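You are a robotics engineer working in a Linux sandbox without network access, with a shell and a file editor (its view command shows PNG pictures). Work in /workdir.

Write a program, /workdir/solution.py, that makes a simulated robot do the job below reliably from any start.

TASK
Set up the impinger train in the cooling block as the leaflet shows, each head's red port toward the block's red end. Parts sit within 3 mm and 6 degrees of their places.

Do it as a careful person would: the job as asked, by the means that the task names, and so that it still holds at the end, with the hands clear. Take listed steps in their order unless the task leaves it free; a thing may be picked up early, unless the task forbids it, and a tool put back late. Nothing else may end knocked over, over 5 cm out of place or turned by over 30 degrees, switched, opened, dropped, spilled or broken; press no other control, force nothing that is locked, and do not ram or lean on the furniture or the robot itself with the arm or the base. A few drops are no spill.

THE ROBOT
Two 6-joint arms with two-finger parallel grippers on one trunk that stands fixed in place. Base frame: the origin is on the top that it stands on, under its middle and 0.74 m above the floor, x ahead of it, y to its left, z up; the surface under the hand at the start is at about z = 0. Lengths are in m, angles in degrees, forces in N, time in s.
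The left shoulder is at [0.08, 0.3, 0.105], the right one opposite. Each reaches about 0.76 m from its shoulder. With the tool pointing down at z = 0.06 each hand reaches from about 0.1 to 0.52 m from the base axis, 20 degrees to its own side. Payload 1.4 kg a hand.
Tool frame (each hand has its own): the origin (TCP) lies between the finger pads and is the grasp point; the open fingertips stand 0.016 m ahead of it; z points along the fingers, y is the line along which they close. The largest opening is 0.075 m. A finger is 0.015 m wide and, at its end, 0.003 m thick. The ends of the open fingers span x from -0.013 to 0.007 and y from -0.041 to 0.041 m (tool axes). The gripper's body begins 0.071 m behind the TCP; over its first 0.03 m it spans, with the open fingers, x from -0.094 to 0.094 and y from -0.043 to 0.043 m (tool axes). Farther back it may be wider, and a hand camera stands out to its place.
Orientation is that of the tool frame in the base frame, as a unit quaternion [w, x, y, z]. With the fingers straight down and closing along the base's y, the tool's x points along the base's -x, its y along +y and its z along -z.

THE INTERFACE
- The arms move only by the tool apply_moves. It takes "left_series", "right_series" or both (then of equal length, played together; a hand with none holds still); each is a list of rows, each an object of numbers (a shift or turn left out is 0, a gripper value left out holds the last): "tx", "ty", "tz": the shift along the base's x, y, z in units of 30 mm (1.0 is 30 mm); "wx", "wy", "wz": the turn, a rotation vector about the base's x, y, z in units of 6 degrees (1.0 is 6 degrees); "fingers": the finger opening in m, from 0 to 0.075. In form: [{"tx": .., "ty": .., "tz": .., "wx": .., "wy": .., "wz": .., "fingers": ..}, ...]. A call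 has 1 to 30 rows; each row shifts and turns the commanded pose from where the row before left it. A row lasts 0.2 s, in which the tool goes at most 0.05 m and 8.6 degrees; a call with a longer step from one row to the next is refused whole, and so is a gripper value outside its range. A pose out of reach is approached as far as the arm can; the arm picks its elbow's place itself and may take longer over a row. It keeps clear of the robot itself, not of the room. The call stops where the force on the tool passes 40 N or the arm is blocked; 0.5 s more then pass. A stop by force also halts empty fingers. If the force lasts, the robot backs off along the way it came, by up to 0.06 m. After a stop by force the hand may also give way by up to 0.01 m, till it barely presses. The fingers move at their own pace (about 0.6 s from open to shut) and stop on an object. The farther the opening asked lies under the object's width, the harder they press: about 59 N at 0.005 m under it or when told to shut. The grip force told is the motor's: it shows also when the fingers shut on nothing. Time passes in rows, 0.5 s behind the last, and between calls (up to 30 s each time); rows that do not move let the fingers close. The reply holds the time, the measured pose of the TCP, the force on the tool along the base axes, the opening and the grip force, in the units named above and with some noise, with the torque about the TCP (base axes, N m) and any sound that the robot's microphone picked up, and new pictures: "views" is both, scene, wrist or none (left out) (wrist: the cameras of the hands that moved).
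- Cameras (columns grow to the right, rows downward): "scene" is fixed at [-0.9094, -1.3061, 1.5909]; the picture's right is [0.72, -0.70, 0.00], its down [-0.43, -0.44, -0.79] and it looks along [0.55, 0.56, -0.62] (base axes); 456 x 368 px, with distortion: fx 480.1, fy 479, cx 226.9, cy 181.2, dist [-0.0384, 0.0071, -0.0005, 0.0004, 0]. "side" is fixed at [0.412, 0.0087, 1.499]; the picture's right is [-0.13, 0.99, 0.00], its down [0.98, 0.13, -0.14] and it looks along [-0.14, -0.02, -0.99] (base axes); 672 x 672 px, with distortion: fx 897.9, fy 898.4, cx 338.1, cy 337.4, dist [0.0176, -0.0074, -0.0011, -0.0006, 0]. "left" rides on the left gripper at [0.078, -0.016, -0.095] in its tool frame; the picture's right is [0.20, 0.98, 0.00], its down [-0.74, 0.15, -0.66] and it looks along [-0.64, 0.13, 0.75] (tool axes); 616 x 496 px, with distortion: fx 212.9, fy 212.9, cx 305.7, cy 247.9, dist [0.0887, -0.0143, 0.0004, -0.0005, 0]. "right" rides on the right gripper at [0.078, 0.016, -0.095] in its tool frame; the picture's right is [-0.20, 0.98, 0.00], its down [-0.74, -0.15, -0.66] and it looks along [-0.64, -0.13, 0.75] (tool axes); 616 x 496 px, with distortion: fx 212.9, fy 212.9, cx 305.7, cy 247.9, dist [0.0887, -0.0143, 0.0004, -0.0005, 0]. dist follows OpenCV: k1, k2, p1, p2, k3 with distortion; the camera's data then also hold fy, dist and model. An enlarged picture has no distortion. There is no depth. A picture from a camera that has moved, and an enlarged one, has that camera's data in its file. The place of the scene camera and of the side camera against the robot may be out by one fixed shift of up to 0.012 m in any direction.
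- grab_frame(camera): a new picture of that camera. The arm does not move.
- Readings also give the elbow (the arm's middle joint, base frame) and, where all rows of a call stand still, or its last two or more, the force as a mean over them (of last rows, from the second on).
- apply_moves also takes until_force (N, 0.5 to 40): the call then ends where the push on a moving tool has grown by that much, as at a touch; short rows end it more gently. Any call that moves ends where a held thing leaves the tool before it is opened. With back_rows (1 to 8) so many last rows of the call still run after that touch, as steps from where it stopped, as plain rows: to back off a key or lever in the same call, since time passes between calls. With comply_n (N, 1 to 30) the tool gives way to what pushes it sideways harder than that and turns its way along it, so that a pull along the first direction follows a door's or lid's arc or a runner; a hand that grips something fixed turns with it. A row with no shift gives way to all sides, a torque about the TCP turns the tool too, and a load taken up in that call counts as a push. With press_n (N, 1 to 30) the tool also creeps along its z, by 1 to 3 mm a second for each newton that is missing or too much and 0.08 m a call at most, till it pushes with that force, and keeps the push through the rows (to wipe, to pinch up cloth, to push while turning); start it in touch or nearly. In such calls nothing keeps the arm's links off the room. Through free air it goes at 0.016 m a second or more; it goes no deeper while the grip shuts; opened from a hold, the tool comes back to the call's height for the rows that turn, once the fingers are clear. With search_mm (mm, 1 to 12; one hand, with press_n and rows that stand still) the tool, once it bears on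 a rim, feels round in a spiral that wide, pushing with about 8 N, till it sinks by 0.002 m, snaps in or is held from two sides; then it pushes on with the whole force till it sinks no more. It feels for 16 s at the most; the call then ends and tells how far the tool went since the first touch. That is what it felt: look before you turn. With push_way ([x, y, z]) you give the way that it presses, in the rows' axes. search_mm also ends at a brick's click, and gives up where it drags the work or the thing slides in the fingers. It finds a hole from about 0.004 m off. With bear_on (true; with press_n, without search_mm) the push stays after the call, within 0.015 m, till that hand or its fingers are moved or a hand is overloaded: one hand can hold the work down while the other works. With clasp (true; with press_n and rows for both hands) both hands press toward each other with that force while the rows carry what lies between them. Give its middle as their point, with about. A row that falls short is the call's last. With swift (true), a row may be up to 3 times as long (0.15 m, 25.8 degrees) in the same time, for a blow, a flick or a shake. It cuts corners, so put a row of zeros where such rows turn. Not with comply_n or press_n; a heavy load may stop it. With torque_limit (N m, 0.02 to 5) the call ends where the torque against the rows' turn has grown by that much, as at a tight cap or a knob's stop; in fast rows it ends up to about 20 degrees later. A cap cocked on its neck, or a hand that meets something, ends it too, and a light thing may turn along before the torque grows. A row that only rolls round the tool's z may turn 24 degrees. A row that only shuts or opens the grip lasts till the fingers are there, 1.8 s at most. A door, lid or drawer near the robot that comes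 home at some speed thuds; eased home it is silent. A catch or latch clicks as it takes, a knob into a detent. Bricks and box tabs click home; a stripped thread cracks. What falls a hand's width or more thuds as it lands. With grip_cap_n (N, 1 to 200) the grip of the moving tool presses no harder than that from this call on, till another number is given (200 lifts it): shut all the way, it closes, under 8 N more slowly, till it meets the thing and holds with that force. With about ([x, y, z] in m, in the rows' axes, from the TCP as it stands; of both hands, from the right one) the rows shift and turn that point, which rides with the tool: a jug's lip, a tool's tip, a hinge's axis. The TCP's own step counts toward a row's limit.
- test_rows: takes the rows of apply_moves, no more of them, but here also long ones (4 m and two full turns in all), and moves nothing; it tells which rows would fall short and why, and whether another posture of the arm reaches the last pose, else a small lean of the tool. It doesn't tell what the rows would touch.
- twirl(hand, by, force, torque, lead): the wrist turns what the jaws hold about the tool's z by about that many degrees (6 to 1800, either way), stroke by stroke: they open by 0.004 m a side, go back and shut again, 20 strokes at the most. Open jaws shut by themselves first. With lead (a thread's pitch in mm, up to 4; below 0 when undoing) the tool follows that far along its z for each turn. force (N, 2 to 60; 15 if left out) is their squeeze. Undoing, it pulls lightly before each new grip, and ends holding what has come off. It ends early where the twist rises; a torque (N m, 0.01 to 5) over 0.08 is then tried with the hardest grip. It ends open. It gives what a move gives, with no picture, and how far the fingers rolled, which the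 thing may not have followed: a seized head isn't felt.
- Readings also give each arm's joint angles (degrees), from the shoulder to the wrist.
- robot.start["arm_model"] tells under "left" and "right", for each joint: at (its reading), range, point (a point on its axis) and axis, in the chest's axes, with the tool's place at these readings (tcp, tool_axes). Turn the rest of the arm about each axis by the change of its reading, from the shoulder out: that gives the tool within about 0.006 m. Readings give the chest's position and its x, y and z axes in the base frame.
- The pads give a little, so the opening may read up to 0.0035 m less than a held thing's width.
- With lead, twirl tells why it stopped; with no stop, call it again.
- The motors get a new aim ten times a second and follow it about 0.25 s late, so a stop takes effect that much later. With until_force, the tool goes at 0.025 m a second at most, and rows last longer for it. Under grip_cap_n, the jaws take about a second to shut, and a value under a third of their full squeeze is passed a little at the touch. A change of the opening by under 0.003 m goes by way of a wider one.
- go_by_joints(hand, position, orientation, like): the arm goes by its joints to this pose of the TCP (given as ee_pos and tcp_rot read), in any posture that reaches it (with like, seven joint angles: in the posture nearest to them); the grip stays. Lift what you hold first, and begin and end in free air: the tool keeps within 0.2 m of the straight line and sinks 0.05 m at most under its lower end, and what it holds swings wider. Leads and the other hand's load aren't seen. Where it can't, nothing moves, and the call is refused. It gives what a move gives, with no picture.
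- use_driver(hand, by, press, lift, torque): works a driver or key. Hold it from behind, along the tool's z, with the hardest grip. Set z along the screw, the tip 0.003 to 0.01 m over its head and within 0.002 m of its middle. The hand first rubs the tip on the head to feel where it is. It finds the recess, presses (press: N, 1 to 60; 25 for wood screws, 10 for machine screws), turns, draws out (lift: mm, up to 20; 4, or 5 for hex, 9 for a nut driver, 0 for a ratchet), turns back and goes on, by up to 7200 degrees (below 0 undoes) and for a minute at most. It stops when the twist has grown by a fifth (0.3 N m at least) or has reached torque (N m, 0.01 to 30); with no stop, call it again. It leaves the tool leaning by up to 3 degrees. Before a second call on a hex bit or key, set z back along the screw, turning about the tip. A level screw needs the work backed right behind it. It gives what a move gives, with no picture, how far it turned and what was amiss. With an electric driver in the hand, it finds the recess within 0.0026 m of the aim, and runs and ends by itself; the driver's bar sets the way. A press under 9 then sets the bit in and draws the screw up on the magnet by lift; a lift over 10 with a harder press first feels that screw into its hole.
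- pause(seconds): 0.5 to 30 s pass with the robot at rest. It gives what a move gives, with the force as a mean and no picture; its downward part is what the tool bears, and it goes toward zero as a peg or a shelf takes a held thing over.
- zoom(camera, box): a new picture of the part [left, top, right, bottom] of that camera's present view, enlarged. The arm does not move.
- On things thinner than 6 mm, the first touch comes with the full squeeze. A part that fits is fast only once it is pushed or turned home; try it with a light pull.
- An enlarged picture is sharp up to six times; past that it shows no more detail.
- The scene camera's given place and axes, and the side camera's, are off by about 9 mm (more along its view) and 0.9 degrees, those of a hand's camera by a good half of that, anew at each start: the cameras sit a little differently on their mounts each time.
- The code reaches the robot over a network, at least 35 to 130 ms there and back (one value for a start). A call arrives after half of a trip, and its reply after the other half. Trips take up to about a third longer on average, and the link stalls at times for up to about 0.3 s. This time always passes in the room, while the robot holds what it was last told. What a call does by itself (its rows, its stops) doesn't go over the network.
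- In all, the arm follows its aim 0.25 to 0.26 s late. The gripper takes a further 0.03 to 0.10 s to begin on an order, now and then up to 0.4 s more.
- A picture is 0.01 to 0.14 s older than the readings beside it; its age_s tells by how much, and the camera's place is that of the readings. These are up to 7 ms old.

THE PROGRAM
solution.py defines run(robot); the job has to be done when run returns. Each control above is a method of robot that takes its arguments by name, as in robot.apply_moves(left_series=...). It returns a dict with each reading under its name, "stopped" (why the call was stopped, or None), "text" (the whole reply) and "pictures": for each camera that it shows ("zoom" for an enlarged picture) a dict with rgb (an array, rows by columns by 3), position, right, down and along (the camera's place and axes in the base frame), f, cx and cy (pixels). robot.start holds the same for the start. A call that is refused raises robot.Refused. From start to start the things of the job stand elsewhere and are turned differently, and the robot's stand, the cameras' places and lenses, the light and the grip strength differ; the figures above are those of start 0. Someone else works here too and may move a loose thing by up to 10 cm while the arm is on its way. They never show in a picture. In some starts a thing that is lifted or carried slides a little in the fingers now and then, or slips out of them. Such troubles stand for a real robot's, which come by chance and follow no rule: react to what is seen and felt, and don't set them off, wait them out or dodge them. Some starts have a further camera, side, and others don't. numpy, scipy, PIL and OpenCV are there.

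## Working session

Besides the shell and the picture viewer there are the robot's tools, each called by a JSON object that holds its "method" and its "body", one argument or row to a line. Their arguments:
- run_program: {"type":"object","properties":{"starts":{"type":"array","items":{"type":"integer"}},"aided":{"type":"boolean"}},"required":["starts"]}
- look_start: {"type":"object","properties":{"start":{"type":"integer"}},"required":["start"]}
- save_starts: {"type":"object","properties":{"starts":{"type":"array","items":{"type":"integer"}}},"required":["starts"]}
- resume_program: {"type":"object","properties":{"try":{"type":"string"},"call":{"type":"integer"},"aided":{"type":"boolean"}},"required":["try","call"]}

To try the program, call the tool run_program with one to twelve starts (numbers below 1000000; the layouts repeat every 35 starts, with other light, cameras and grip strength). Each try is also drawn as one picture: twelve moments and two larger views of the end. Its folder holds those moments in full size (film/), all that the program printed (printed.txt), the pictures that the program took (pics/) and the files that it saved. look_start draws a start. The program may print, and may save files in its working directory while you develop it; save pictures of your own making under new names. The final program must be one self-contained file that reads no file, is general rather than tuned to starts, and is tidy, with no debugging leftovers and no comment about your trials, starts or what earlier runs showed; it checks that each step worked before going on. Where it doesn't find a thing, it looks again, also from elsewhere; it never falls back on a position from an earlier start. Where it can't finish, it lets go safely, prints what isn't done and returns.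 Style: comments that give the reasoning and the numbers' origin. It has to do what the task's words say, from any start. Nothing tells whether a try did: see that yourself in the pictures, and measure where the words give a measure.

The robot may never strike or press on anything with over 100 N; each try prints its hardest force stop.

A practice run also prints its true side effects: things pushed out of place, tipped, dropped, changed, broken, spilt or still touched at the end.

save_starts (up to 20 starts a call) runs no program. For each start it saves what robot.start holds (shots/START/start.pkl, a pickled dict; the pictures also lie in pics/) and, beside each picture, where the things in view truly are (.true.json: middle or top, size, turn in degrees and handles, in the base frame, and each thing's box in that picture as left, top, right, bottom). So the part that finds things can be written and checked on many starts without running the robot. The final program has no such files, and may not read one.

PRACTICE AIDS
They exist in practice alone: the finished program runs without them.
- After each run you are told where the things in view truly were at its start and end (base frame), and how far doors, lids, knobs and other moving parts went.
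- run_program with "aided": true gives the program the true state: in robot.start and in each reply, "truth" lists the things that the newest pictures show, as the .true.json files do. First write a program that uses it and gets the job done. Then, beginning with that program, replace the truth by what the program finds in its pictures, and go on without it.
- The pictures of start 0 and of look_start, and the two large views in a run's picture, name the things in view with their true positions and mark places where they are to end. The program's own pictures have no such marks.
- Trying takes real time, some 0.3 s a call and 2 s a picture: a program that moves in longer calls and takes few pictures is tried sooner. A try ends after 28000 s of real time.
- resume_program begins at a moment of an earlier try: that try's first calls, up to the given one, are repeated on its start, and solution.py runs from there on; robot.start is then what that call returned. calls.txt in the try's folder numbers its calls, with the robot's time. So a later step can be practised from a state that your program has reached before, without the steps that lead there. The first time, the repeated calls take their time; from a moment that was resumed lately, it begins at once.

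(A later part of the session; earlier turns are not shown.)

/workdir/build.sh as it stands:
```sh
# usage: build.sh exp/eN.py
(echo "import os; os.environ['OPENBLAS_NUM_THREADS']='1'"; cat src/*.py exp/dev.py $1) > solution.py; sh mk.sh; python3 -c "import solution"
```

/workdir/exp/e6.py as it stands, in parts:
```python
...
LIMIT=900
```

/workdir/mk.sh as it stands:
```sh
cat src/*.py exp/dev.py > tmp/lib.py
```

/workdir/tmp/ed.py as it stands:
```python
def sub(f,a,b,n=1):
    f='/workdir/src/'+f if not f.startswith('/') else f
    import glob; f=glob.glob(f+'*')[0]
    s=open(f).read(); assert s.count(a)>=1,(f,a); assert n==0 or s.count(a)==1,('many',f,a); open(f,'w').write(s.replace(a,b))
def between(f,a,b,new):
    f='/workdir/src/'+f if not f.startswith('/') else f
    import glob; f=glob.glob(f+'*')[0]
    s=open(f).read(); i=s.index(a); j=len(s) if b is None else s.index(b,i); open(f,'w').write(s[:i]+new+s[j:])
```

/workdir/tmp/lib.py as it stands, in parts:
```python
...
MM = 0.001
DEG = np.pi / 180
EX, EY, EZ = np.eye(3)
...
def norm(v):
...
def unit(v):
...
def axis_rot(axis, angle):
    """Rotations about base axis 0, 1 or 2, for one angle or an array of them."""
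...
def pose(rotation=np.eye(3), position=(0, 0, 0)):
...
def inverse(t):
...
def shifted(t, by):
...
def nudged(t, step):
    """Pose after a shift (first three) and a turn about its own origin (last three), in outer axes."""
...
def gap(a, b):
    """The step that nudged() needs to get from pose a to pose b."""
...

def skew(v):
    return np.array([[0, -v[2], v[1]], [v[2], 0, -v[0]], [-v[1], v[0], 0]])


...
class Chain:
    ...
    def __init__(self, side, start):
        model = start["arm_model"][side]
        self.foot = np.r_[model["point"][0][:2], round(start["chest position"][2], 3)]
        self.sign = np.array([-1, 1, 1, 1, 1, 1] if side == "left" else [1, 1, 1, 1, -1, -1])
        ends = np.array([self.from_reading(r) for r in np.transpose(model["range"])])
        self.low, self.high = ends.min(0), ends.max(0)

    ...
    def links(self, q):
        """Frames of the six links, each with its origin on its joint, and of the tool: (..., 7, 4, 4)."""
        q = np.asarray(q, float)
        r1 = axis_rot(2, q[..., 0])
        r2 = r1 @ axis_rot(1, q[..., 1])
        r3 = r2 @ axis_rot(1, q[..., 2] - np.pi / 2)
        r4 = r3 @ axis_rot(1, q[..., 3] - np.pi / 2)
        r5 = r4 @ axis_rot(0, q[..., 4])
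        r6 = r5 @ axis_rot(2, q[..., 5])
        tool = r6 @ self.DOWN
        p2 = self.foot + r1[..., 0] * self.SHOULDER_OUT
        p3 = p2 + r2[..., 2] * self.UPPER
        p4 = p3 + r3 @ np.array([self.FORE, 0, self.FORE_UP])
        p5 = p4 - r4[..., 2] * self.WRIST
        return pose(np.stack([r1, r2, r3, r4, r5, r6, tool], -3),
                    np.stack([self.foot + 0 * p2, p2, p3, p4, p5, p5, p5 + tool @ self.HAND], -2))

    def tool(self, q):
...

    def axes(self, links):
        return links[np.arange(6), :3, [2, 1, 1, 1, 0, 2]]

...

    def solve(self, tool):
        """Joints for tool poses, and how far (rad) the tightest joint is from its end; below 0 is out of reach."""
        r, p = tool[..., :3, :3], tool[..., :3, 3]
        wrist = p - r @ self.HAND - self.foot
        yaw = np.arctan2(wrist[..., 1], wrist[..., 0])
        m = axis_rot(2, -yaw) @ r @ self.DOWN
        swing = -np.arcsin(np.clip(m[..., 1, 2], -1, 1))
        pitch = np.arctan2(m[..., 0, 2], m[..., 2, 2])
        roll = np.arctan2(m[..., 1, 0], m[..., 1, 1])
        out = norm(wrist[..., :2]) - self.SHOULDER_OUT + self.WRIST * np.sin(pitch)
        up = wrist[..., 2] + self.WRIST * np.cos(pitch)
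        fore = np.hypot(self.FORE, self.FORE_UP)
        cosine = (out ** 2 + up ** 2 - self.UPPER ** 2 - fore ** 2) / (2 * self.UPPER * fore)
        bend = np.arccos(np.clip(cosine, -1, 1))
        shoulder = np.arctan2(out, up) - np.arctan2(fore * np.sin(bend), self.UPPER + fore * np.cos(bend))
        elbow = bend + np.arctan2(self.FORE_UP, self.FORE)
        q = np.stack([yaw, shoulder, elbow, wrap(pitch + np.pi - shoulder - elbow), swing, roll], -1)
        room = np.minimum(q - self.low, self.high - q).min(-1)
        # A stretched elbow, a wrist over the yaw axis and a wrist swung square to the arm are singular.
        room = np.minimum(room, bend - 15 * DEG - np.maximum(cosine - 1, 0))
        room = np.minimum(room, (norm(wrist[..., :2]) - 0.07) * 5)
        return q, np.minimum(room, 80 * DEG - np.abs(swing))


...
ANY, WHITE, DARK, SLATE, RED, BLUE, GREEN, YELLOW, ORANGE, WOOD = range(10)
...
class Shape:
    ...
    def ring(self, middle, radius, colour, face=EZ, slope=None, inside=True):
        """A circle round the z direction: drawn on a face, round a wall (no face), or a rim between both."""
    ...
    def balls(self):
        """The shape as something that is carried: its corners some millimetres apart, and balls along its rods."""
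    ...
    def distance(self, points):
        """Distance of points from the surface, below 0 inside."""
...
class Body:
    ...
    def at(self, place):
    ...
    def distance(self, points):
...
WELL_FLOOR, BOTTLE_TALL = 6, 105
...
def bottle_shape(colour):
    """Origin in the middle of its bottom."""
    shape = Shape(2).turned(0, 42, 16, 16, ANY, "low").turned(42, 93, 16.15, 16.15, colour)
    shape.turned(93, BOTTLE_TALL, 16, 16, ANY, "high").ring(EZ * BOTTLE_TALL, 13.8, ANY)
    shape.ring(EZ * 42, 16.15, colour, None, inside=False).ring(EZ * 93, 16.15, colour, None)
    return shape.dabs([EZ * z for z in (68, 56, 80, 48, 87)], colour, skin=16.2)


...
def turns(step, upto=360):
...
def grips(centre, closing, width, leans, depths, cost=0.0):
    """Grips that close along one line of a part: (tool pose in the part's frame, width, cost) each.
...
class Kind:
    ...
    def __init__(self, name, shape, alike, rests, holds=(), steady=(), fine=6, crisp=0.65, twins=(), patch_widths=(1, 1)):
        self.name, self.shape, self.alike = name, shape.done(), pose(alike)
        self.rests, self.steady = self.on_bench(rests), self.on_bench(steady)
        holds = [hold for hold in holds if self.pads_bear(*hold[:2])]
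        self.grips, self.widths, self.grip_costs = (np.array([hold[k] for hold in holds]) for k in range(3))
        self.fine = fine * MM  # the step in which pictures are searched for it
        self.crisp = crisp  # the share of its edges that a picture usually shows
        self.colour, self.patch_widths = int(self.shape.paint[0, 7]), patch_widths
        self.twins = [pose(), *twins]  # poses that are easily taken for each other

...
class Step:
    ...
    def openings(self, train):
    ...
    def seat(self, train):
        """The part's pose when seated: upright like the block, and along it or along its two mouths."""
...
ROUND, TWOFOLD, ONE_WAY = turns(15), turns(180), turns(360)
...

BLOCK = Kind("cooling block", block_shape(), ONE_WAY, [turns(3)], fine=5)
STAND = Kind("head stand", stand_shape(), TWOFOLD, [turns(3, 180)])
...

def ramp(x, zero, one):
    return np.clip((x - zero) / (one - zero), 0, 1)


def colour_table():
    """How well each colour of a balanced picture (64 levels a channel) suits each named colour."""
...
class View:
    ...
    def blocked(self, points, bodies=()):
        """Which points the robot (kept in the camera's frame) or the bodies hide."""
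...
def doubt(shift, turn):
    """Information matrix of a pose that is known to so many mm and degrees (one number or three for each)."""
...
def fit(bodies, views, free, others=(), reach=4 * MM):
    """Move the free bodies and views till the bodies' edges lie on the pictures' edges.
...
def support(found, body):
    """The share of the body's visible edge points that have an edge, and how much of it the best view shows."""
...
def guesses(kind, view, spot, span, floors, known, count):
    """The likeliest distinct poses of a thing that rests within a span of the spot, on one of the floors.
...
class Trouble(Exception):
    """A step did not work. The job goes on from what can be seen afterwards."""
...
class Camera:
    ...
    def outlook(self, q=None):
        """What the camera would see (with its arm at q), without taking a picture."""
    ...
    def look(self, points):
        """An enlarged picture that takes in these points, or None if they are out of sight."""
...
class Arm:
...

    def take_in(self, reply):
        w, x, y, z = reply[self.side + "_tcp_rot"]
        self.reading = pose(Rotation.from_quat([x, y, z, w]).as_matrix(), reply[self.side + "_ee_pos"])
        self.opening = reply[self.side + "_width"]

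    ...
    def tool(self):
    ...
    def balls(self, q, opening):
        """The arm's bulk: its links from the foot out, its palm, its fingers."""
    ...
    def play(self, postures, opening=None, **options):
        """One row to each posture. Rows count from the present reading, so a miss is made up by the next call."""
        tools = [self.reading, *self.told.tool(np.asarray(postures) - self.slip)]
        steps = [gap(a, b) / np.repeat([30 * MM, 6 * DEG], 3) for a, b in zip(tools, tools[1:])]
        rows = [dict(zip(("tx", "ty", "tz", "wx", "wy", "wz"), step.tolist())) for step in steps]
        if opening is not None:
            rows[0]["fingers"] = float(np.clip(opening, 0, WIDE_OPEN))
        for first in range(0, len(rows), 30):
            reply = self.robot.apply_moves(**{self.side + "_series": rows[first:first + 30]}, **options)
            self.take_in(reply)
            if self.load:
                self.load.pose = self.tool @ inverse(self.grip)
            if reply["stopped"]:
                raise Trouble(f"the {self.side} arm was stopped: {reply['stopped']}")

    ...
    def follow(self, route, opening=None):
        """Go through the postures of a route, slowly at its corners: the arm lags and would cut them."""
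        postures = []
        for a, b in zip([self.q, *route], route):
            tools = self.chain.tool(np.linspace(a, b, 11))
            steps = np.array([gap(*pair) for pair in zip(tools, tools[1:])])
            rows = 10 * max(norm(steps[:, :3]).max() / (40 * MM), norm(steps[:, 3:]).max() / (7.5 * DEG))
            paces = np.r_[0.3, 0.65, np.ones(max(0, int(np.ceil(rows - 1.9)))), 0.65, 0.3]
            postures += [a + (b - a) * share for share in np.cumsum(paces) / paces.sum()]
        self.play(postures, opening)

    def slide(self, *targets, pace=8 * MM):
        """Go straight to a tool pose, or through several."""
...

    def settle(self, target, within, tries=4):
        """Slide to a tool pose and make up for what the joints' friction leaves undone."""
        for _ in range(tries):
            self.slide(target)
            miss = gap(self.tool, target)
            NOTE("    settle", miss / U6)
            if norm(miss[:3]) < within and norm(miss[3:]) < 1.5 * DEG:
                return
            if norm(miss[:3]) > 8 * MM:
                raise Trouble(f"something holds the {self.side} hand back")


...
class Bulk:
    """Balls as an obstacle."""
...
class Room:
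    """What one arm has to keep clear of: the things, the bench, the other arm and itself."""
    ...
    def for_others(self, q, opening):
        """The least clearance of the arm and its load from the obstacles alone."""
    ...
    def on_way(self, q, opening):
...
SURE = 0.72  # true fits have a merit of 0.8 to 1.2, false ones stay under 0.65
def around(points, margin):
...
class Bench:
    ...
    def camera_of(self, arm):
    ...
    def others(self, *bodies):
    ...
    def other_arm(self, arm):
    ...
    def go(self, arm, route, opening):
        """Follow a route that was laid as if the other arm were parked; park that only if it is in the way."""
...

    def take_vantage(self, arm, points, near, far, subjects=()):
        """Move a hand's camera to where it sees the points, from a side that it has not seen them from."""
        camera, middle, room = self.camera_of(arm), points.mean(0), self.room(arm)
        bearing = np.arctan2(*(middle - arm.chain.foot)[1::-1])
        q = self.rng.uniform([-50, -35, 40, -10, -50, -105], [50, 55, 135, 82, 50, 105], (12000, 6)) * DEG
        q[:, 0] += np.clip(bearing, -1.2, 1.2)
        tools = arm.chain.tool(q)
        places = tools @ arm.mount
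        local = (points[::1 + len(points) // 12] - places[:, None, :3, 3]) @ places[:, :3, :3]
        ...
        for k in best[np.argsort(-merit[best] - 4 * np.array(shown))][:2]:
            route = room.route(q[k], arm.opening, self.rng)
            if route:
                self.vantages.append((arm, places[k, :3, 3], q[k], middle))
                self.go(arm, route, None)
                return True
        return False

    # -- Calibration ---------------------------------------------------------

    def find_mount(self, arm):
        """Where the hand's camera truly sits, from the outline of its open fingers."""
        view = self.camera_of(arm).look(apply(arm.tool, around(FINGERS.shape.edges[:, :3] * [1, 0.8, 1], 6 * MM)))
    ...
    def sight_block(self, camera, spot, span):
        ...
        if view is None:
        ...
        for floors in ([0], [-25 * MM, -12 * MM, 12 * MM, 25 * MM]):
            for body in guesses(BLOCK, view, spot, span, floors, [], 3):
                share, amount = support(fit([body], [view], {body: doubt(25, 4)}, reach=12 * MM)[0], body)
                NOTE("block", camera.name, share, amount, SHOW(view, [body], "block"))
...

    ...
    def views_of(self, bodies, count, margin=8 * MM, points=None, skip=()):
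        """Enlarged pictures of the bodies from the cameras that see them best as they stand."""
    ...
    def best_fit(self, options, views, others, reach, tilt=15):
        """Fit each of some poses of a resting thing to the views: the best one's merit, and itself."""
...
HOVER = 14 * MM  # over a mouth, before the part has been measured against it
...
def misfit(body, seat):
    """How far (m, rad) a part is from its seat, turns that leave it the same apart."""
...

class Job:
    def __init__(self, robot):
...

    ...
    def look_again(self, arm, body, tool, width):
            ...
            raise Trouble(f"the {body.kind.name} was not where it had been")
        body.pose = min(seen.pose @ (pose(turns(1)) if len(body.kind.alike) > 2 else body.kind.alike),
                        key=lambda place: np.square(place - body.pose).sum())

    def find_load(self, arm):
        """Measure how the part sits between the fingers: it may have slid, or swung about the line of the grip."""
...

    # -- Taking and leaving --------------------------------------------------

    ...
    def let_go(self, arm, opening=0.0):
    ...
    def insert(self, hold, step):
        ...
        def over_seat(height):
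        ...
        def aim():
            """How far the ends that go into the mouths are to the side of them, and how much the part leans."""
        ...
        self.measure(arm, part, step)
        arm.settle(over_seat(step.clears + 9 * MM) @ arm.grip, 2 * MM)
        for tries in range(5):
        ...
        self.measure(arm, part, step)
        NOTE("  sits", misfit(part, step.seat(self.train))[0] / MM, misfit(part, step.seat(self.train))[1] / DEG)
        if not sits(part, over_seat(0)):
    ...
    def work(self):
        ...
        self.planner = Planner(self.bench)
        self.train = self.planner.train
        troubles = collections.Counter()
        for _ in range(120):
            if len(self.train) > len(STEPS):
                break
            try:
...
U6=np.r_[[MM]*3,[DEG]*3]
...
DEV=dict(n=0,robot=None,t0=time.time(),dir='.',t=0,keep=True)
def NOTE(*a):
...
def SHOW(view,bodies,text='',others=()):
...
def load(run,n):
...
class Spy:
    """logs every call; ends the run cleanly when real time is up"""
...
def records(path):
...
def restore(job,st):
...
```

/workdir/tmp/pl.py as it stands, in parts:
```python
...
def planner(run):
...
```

View /workdir/tmp/o.png

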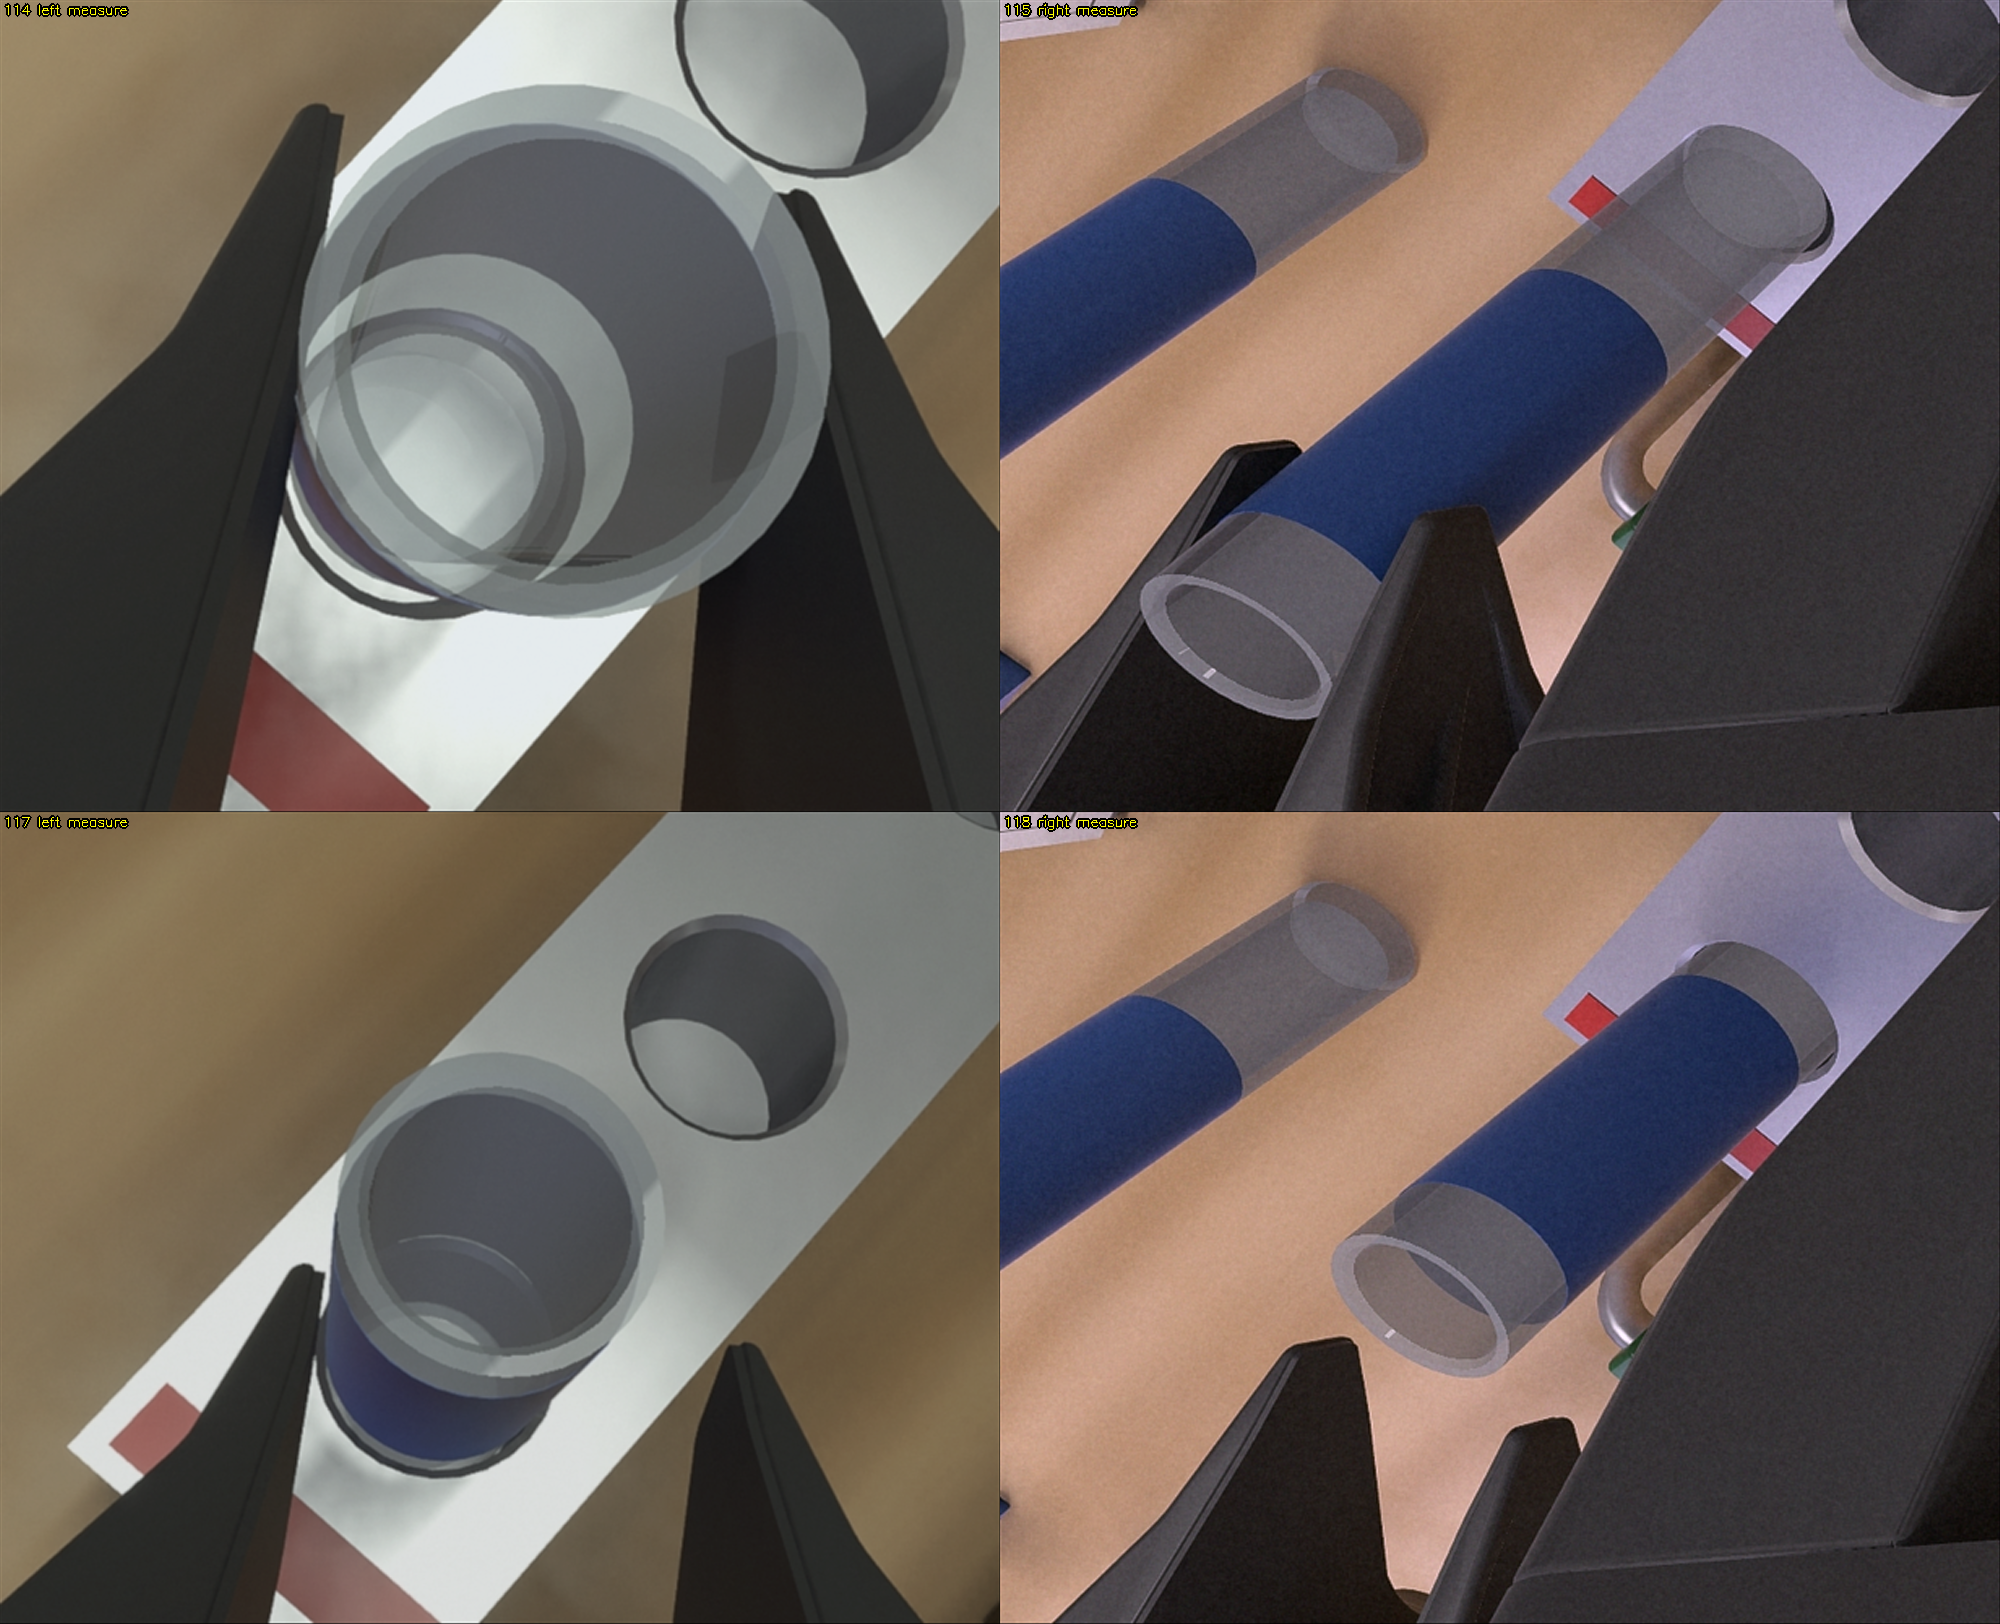

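```bash
cd /workdir/tmp && cat > p30.py <<'EOF'
from ed import *
# chain with a local correction
sub('10_','''        self.sign = np.array([-1, 1''','''        self.base = pose()  # a correction that holds round one posture only
        self.sign = np.array([-1, 1''')
sub('10_','''        return pose(np.stack([r1, r2, r3, r4, r5, r6, tool], -3),
                    np.stack([self.foot + 0 * p2, p2, p3, p4, p5, p5, p5 + tool @ self.HAND], -2))''','''        return self.base @ pose(np.stack([r1, r2, r3, r4, r5, r6, tool], -3),
                                np.stack([self.foot + 0 * p2, p2, p3, p4, p5, p5, p5 + tool @ self.HAND], -2))''')
between('10_','    def axes(self, links):','    def solve(self, tool):','')
sub('10_','''        r, p = tool[..., :3, :3], tool[..., :3, 3]
''','''        tool = inverse(self.base) @ tool
        r, p = tool[..., :3, :3], tool[..., :3, 3]
''')
sub('30_','.ring(EZ * BOTTLE_TALL, 13.8, ANY)','.ring(EZ * (BOTTLE_TALL - 0.25), 12.9, ANY)')
sub('30_','ONE_WAY, [turns(3)], fine=5)','ONE_WAY, [turns(3)], fine=5, twins=pose(TWOFOLD[1:]))')
sub('30_','''        self.fine = fine * MM''','''        if holds:  # a camera that looks along a held part cannot tell how it leans
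            self.grip_costs += 1.5 * ramp(norm(unit(self.grips[:, :3] @ [0.078, 0, -0.095, 1])[:, :2]), 0.36, 0.1)
        self.fine = fine * MM''')
sub('50_','''    def take_in(self, reply):''','''    def realign(self, base):
        self.chain.base = base
        if self.load:
            self.load.pose = self.tool @ inverse(self.grip)

    def take_in(self, reply):''')
sub('50_','''            if self.load:
                self.load.pose = self.tool @ inverse(self.grip)
            if reply["stopped"]:''','''            self.realign(self.chain.base)
            if reply["stopped"]:''')
sub('50_','''        self.play(postures, opening)

    def slide''','''        self.realign(pose())
        self.play(postures, opening)

    def slide''')
sub('50_','''    def settle(self''','''    def wriggle(self, target, radius, pace):
        """Go to a tool pose in small level circles, a turn in six rows, so that a part finds its way off a chamfer."""
        step = gap(self.tool, target)
        rows = np.arange(1, norm(step[:3]) / pace + 5)
        sway = axis_rot(2, rows * np.pi / 3)[:, 0] * radius * np.minimum(np.minimum(rows, rows[-1] - rows) / 3, 1)[:, None]
        self.slide(*[shifted(nudged(self.tool, step * min(row / (rows[-1] - 3), 1)), by) for row, by in zip(rows, sway)])

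    def settle(self''')
# bench
sub('60_','''            for body in guesses(BLOCK, view, spot, span, floors, [], 3):
''','''            for body in [body.at(body.pose @ twin) for body in guesses(BLOCK, view, spot, span, floors, [], 3) for twin in BLOCK.twins]:
''')
between('60_','    def take_vantage(','    # -- Calibration','''    def take_vantage(self, arm, points, near, far, subjects=(), helping=False):
        """Move a hand's camera to where it sees the points.

        That is from a side that it has not seen them from or, when it helps
        the other hand at its work, from square to that hand's camera.
        """
        camera, middle, room = self.camera_of(arm), points.mean(0), self.room(arm, other_parked=not helping)
        bearing = np.arctan2(*(middle - arm.chain.foot)[1::-1])
        q = self.rng.uniform([-60, -35, 40, -10, -55, -105], [60, 55, 135, 82, 55, 105], (12000, 6)) * DEG
        q[:, 0] += np.clip(bearing, -1.2, 1.2)
        q[0] = arm.q
        tools = arm.chain.tool(q)
        places = tools @ arm.mount
        local = (points[::1 + len(points) // 12] - places[:, None, :3, 3]) @ places[:, :3, :3]
        across, down = (local[..., k] / np.maximum(local[..., 2], 1e-3) for k in (0, 1))
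        sight = places[:, :3, 3] - middle
        # The fingers fill the picture from a fifth of the focal length above its middle downward.
        good = ((np.abs(across) < 1.15) & (down > -0.95) & (down < -0.2)).mean(1)
        good *= (norm(sight) > near) & (norm(sight) < 2 * far) & (unit(sight)[:, 2] > 0.5 - 0.2 * helping) & (tools[:, 2, 3] > 0.05)
        good[good > 0] *= arm.chain.solve(tools[good > 0])[1] > 5 * DEG
        merit = 4 * good - 0.25 * np.abs(q - arm.q).max(1) - ramp(unit(sight)[:, 2], 0.88, 1) - 4 * ramp(norm(sight), far, 2 * far)
        earlier = [(place, posture) for owner, place, posture, spot in self.vantages
                   if owner is arm and norm(spot - middle) < 0.04]
        if helping:
            other = self.other_arm(arm)
            merit += 1.5 * np.abs(np.cross(unit(sight), unit((self.camera_of(other).outlook().eye - middle) * [1, 1, 0]))[:, 2])
            merit[0] += 0.3
        elif earlier:
            merit += np.min([np.minimum(norm(places[:, :3, 3] - place) / 0.3, 0.7) + np.minimum(norm(q - posture), 1.6) / 2
                             for place, posture in earlier], axis=0)
        best = np.argsort(-merit + 99 * (good <= 0.4))[:min(400, (good > 0.4).sum())]
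        if len(best) and helping:  # the other hand still has to move a little
            best = best[Room(arm, [Bulk(other.balls(other.q, other.opening)[::2] + [0, 0, 0, 0.07])]).for_others(q[best], None) > 0]
        best = best[room.on_way(q[best], arm.opening) > 20 * MM][:40 if helping else 20] if len(best) else best
        shown = [1 - camera.outlook(q[k]).blocked(points, self.others(*subjects)).mean() for k in best]
        for k in best[np.argsort(-merit[best] - 4 * np.array(shown))][:2]:
            route = room.route(q[k], arm.opening, self.rng) if k else []
            if route is not None:
                self.vantages.append((arm, places[k, :3, 3], q[k], middle))
                if route:
                    arm.follow(route) if helping else self.go(arm, route, None)
                return True
        return False

''')
between('80_','    def find_load(','    # -- Taking and leaving','''    def refit(self, arm, part, views, likely=()):
        """Fit a part that is in the fingers or has just left them: it may have slid, or swung about the line of the grip."""
        bench, best = self.bench, (0, None)
        for spread in (0, 0.4, 1, 2):
            slips = bench.rng.normal(size=(10 if spread else 1, 6)) * [5 * MM, 0, 5 * MM, 3 * DEG, 20 * DEG, 3 * DEG] * spread
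            places = [arm.tool @ nudged(pose(), slip) @ inverse(arm.tool) @ part.pose for slip in slips]
            options = [part.at(place) for place in [*places, *likely]]
            best = max(best, bench.best_fit(options, views, bench.others(part), 5 * MM), key=lambda result: result[0])
            if best[0] > SURE + 0.1 * (spread == 0):
                break
        NOTE("  refit", spread, best[0], best[1] and gap(inverse(arm.tool) @ part.pose, inverse(arm.tool) @ best[1].pose) / U6, best[1] and len(views) == 1 and SHOW(views[0], [best[1]], "load %.2f" % best[0], bench.others(part)))
        if best[0] > 0.55:
            part.pose = nearest_alike(best[1], part.pose)
            if arm.load:
                arm.grip = inverse(part.pose) @ arm.tool
        return best[0] > 0.55

    def find_load(self, arm):
        view = self.bench.camera_of(arm).look(around(arm.load.corners, 15 * MM))
        return view and self.refit(arm, arm.load, [view])

    def measure(self, arm, part, step):
        """Measure a part against what it goes into, and the arm against both."""
        bench, camera, hosts = self.bench, self.bench.camera_of(arm), step.hosts(self.train)
        points = np.r_[around(part.corners, 6 * MM), around(step.openings(self.train), 0.5 * part.shape.radius + 25 * MM)]
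        members = [member for member in self.train if member.distance(points).min() < 25 * MM]
        views = [camera.look(points)] + bench.views_of([part], 2, points=points, skip=[camera])
        if views[0] is None:
            raise Trouble(f"the {part.kind.name} is out of sight")
        arm_in_view = inverse(views[0].pose) @ arm.chain.base
        for view in views:  # each camera is some millimetres from where it is thought to be
            fit(members, [view], {view: doubt(3, 0.3)}, bench.things, 7 * MM)
        arm.realign(views[0].pose @ arm_in_view)
        if not self.refit(arm, part, views, [] if arm.load else [pose(part.pose[:3, :3], step.seat(self.train)[:3, 3])]):
            NOTE("  unmeasured", [v.camera.name + SHOW(v, [part, *members], "measure", bench.things) for v in views])
            raise Trouble(f"the {part.kind.name} could not be measured against its place")
        # A bottle has a third of a millimetre of play in its well, which its top shows fivefold.
        free = {host: doubt([1, 1, 0.1], [0.3, 0.3, 1]) for host in hosts if host is not bench.block}
        found, spread = fit([part, *members], views, free | {part: doubt(2, 3)} | {view: doubt(3, 0.3) for view in views}, bench.things, 2.5 * MM)
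        place = part.pose
        arm.realign(views[0].pose @ arm_in_view)
        part.pose, arm.grip = place, inverse(place) @ arm.tool
        NOTE("  measure", np.array([support(found, body)[0] / body.kind.crisp for body in [part, *hosts]]), "off", gap(step.seat(self.train), part.pose)[:3] / MM, "tilt %.1f" % (misfit(part, step.seat(self.train))[1] / DEG), "arm", gap(inverse(arm.chain.base) @ arm.tool, arm.tool) / U6, "sd %.2f" % (np.sqrt(np.linalg.eigvalsh(spread[part][:2, :2])[1]) / MM), [v.camera.name + SHOW(v, [part, *members], "measure", bench.things) for v in views])
        if min(support(found, host)[0] / host.kind.crisp for host in hosts) < 0.5:
            raise Trouble(f"the place of the {part.kind.name} could not be measured")

''')
sub('80_','''class Job:''','''def nearest_alike(body, place):
    """Of the poses in which the body looks the same, the one nearest to a place."""
    places = body.pose @ (pose(turns(0.5)) if len(body.kind.alike) > 2 else body.kind.alike)
    return places[np.square(places - place).sum((1, 2)).argmin()]


class Job:''')
sub('80_','''        body.pose = min(seen.pose @ (pose(turns(1)) if len(body.kind.alike) > 2 else body.kind.alike),
                        key=lambda place: np.square(place - body.pose).sum())''','''        body.pose = nearest_alike(seen, body.pose)''')
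between('80_','''        arm.settle(over_seat(step.clears + 9 * MM)''','''        NOTE("  sits"''','''        arm.settle(over_seat(step.clears + 9 * MM) @ arm.grip, 2.5 * MM)
        for attempt in range(4):
            arm.settle(over_seat(step.enters + 5 * MM) @ arm.grip, 1.2 * MM)
            if attempt % 2 == 0:
                ends = around(step.openings(self.train) + EZ * 8 * MM, 8 * MM)
                self.bench.take_vantage(self.bench.other_arm(arm), np.r_[ends, [part.middle]], 0.18, 0.35, [part, *step.hosts(self.train)], helping=True)
            for _ in range(3):
                self.measure(arm, part, step)
                NOTE("  aim", aim()[0] / MM, aim()[1] / DEG)
                close = aim()[0] < 2 * MM and aim()[1] < 2 * DEG
                arm.settle(over_seat(step.enters + 3 * MM) @ arm.grip, 1 * MM, tries=2)
                if close:
                    break
            entered = over_seat(step.enters - 7 * MM) @ arm.grip
            arm.wriggle(entered, (1.5 + 0.5 * attempt) * MM, 0.5 * MM)
            NOTE("  in", gap(entered, arm.tool) / U6, DEV["last"][arm.side + "_contact_force"])
            if gap(entered, arm.tool)[2] < 3 * MM:
                break
        else:
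            arm.slide(over_seat(step.clears + HOVER) @ arm.grip)
            raise Trouble(f"the {part.kind.name} caught on the rim")
        arm.wriggle(over_seat(-4 * MM) @ arm.grip, 1 * MM, 1.5 * MM)
        NOTE("  home", gap(over_seat(0) @ arm.grip, arm.tool) / U6, DEV["last"][arm.side + "_contact_force"], DEV["last"]["text"][-150:].replace("\\n", "|") if "sound" in DEV["last"]["text"] else "")
        self.let_go(arm)
        self.measure(arm, part, step)
''')
EOF
python3 p30.py && cd .. && cat > exp/e7.py <<'EOF'
def run(robot):
    robot=Spy(robot,LIMIT)
    start=pickle.load(open('/workdir/shots/%d/start.pkl'%START,'rb'))
    robot.start={**start,**{k:v for k,v in robot.start.items() if k!='pictures'}}
    job=Job(robot)
    st=[s for s in records('/workdir/runs/%s/states.pkl'%RUN) if s['call']==CALL][-1]; restore(job,st); DEV['calls']=CALL
    for a in job.bench.arms: a.take_in(robot.start)
    try: job.carry_on()
    except OutOfTime: print('out of time')
    except Trouble as t: print('gave up',t)
    finally: NOTE('END',len(job.train)-1); print('set up',len(job.train)-1)
EOF
cat > res.sh <<'EOF'
# usage: res.sh RUN CALL [LIMIT]
(cat exp/e7.py; echo "RUN='$1'; CALL=$2; START=int(RUN.split('start')[1]); LIMIT=${3:-900}") > tmp/e.py; sh build.sh tmp/e.py
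EOF
cd tmp && python3 - <<'EOF'
from ed import *
sub('80_','''        self.train = self.planner.train
        troubles''','''        self.train = self.planner.train
        self.carry_on()

    def carry_on(self):
        troubles''')
EOF
cd .. && ls shots | head -3; ls shots/4 2>/dev/null; sed -n 99,104p runs/012_start4/calls.txt | cut -c1-150; sh res.sh 012_start4 101
```

```text
0
1
10
pics
start.pkl
99 162.1 s apply_moves
100 164.5 s apply_moves
101 164.7 s zoom
102 167.7 s apply_moves
103 167.8 s zoom
104 168.6 s zoomTraceback (most recent call last):
  File "<string>", line 1, in <module>
    import solution
  File "/workdir/solution.py", line 586, in <module>
    Kind(name + " bottle", bottle_shape(colour), ROUND, [attitudes(360), attitudes(8, [90])],
    ~~~~^^^^^^^^^^^^^^^^^^^^^^^^^^^^^^^^^^^^^^^^^^^^^^^^^^^^^^^^^^^^^^^^^^^^^^^^^^^^^^^^^^^^^
         grips([0, 0, 90], EY, 32, LEANS, [2, 7]), [attitudes(360)], fine=2, crisp=0.68, twins=[end_for_end(67.5)])
         ^^^^^^^^^^^^^^^^^^^^^^^^^^^^^^^^^^^^^^^^^^^^^^^^^^^^^^^^^^^^^^^^^^^^^^^^^^^^^^^^^^^^^^^^^^^^^^^^^^^^^^^^^^
  File "/workdir/solution.py", line 536, in __init__
    self.grip_costs += 1.5 * ramp(norm(unit(self.grips[:, :3] @ [0.078, 0, -0.095, 1])[:, :2]), 0.36, 0.1)
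                             ^^^^
NameError: name 'ramp' is not defined
```

```bash
cd /workdir/tmp && python3 - <<'EOF'
from ed import *
sub('40_','''def ramp(x, zero, one):
    return np.clip((x - zero) / (one - zero), 0, 1)


''','')
between('10_','def skew(v):','\n\n\n# ----','''def ramp(x, zero, one):
    return np.clip((x - zero) / (one - zero), 0, 1)''')
sub('30_','ramp(norm(unit(self.grips[:, :3] @ [0.078, 0, -0.095, 1])[:, :2]), 0.36, 0.1)','ramp(norm(unit(self.grips[:, :3] @ [0.078, 0, -0.095, 1] - self.shape.middle)[:, :2]), 0.45, 0.15)')
EOF
cd .. && sh res.sh 012_start4 101
```

```text
(no output)
```

{"method": "resume_program", "body": {
  "try": "012_start4",
  "call": 101
}}

```text
start 4: the program ran to its end; ended at 692 s after 374 calls; force stops 0; side effects: none; picture: runs/013_start4/film.png
truly, at the start (base frame, m): impinger bottle middle [0.456, 0.433, 0.053], turned -168.0 degrees; impinger bottle middle [0.361, 0.455, 0.053], turned -15.0 degrees; impinger bottle middle [0.118, 0.499, 0.053], turned -93.0 degrees; impinger bottle middle [0.307, 0.159, 0.053], turned 36.0 degrees; impinger head middle [0.501, -0.077, 0.018], turned -160.0 degrees; impinger head middle [0.388, -0.003, 0.018], turned -52.0 degrees; impinger head middle [0.292, -0.028, 0.018], turned -142.0 degrees; impinger head middle [0.173, 0.112, 0.018], turned 23.0 degrees; bridge tube middle [0.332, 0.412, 0.024], turned -2.0 degrees; bridge tube middle [0.228, 0.417, 0.024], turned -170.0 degrees; bridge tube middle [0.283, 0.053, 0.024], turned -94.0 degrees; inlet nozzle middle [0.132, 0.279, 0.021], turned 95.0 degrees; outlet nipple middle [0.321, 0.035, 0.021], turned -7.0 degrees; battery cell middle [0.247, 0.785, 0.016], turned -90.0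 degrees; cell block middle [0.265, 0.785, 0.011], turned -90.0 degrees; battery cell middle [0.283, 0.785, 0.016], turned 90.0 degrees
truly, at the end (base frame, m): impinger bottle middle [0.375, 0.225, 0.059], turned 127.0 degrees; impinger bottle middle [0.375, 0.295, 0.059], turned -40.0 degrees; impinger bottle middle [0.375, 0.155, 0.059], turned -160.0 degrees; impinger bottle middle [0.375, 0.085, 0.059], turned -30.0 degrees; impinger head middle [0.501, -0.077, 0.018], turned -160.0 degrees; impinger head middle [0.388, -0.003, 0.018], turned -52.0 degrees; impinger head middle [0.292, -0.028, 0.018], turned -142.0 degrees; impinger head middle [0.376, 0.294, 0.079], turned -60.0 degrees; bridge tube middle [0.332, 0.412, 0.024], turned -2.0 degrees; bridge tube middle [0.228, 0.417, 0.024], turned -170.0 degrees; bridge tube middle [0.283, 0.053, 0.024], turned -94.0 degrees; inlet nozzle middle [0.132, 0.279, 0.021], turned 95.0 degrees; outlet nipple middle [0.321, 0.035, 0.021], turned -7.0 degrees; head stand middle [0.335, -0.08, 0.048], turned 0.0 degrees; fittings block middle [0.25, 0.19, 0.01], turned -90.0 degrees; leaflet middle [0.62, 0.254, 0.133], turned -87.0 degrees
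out of time
set up 4
```

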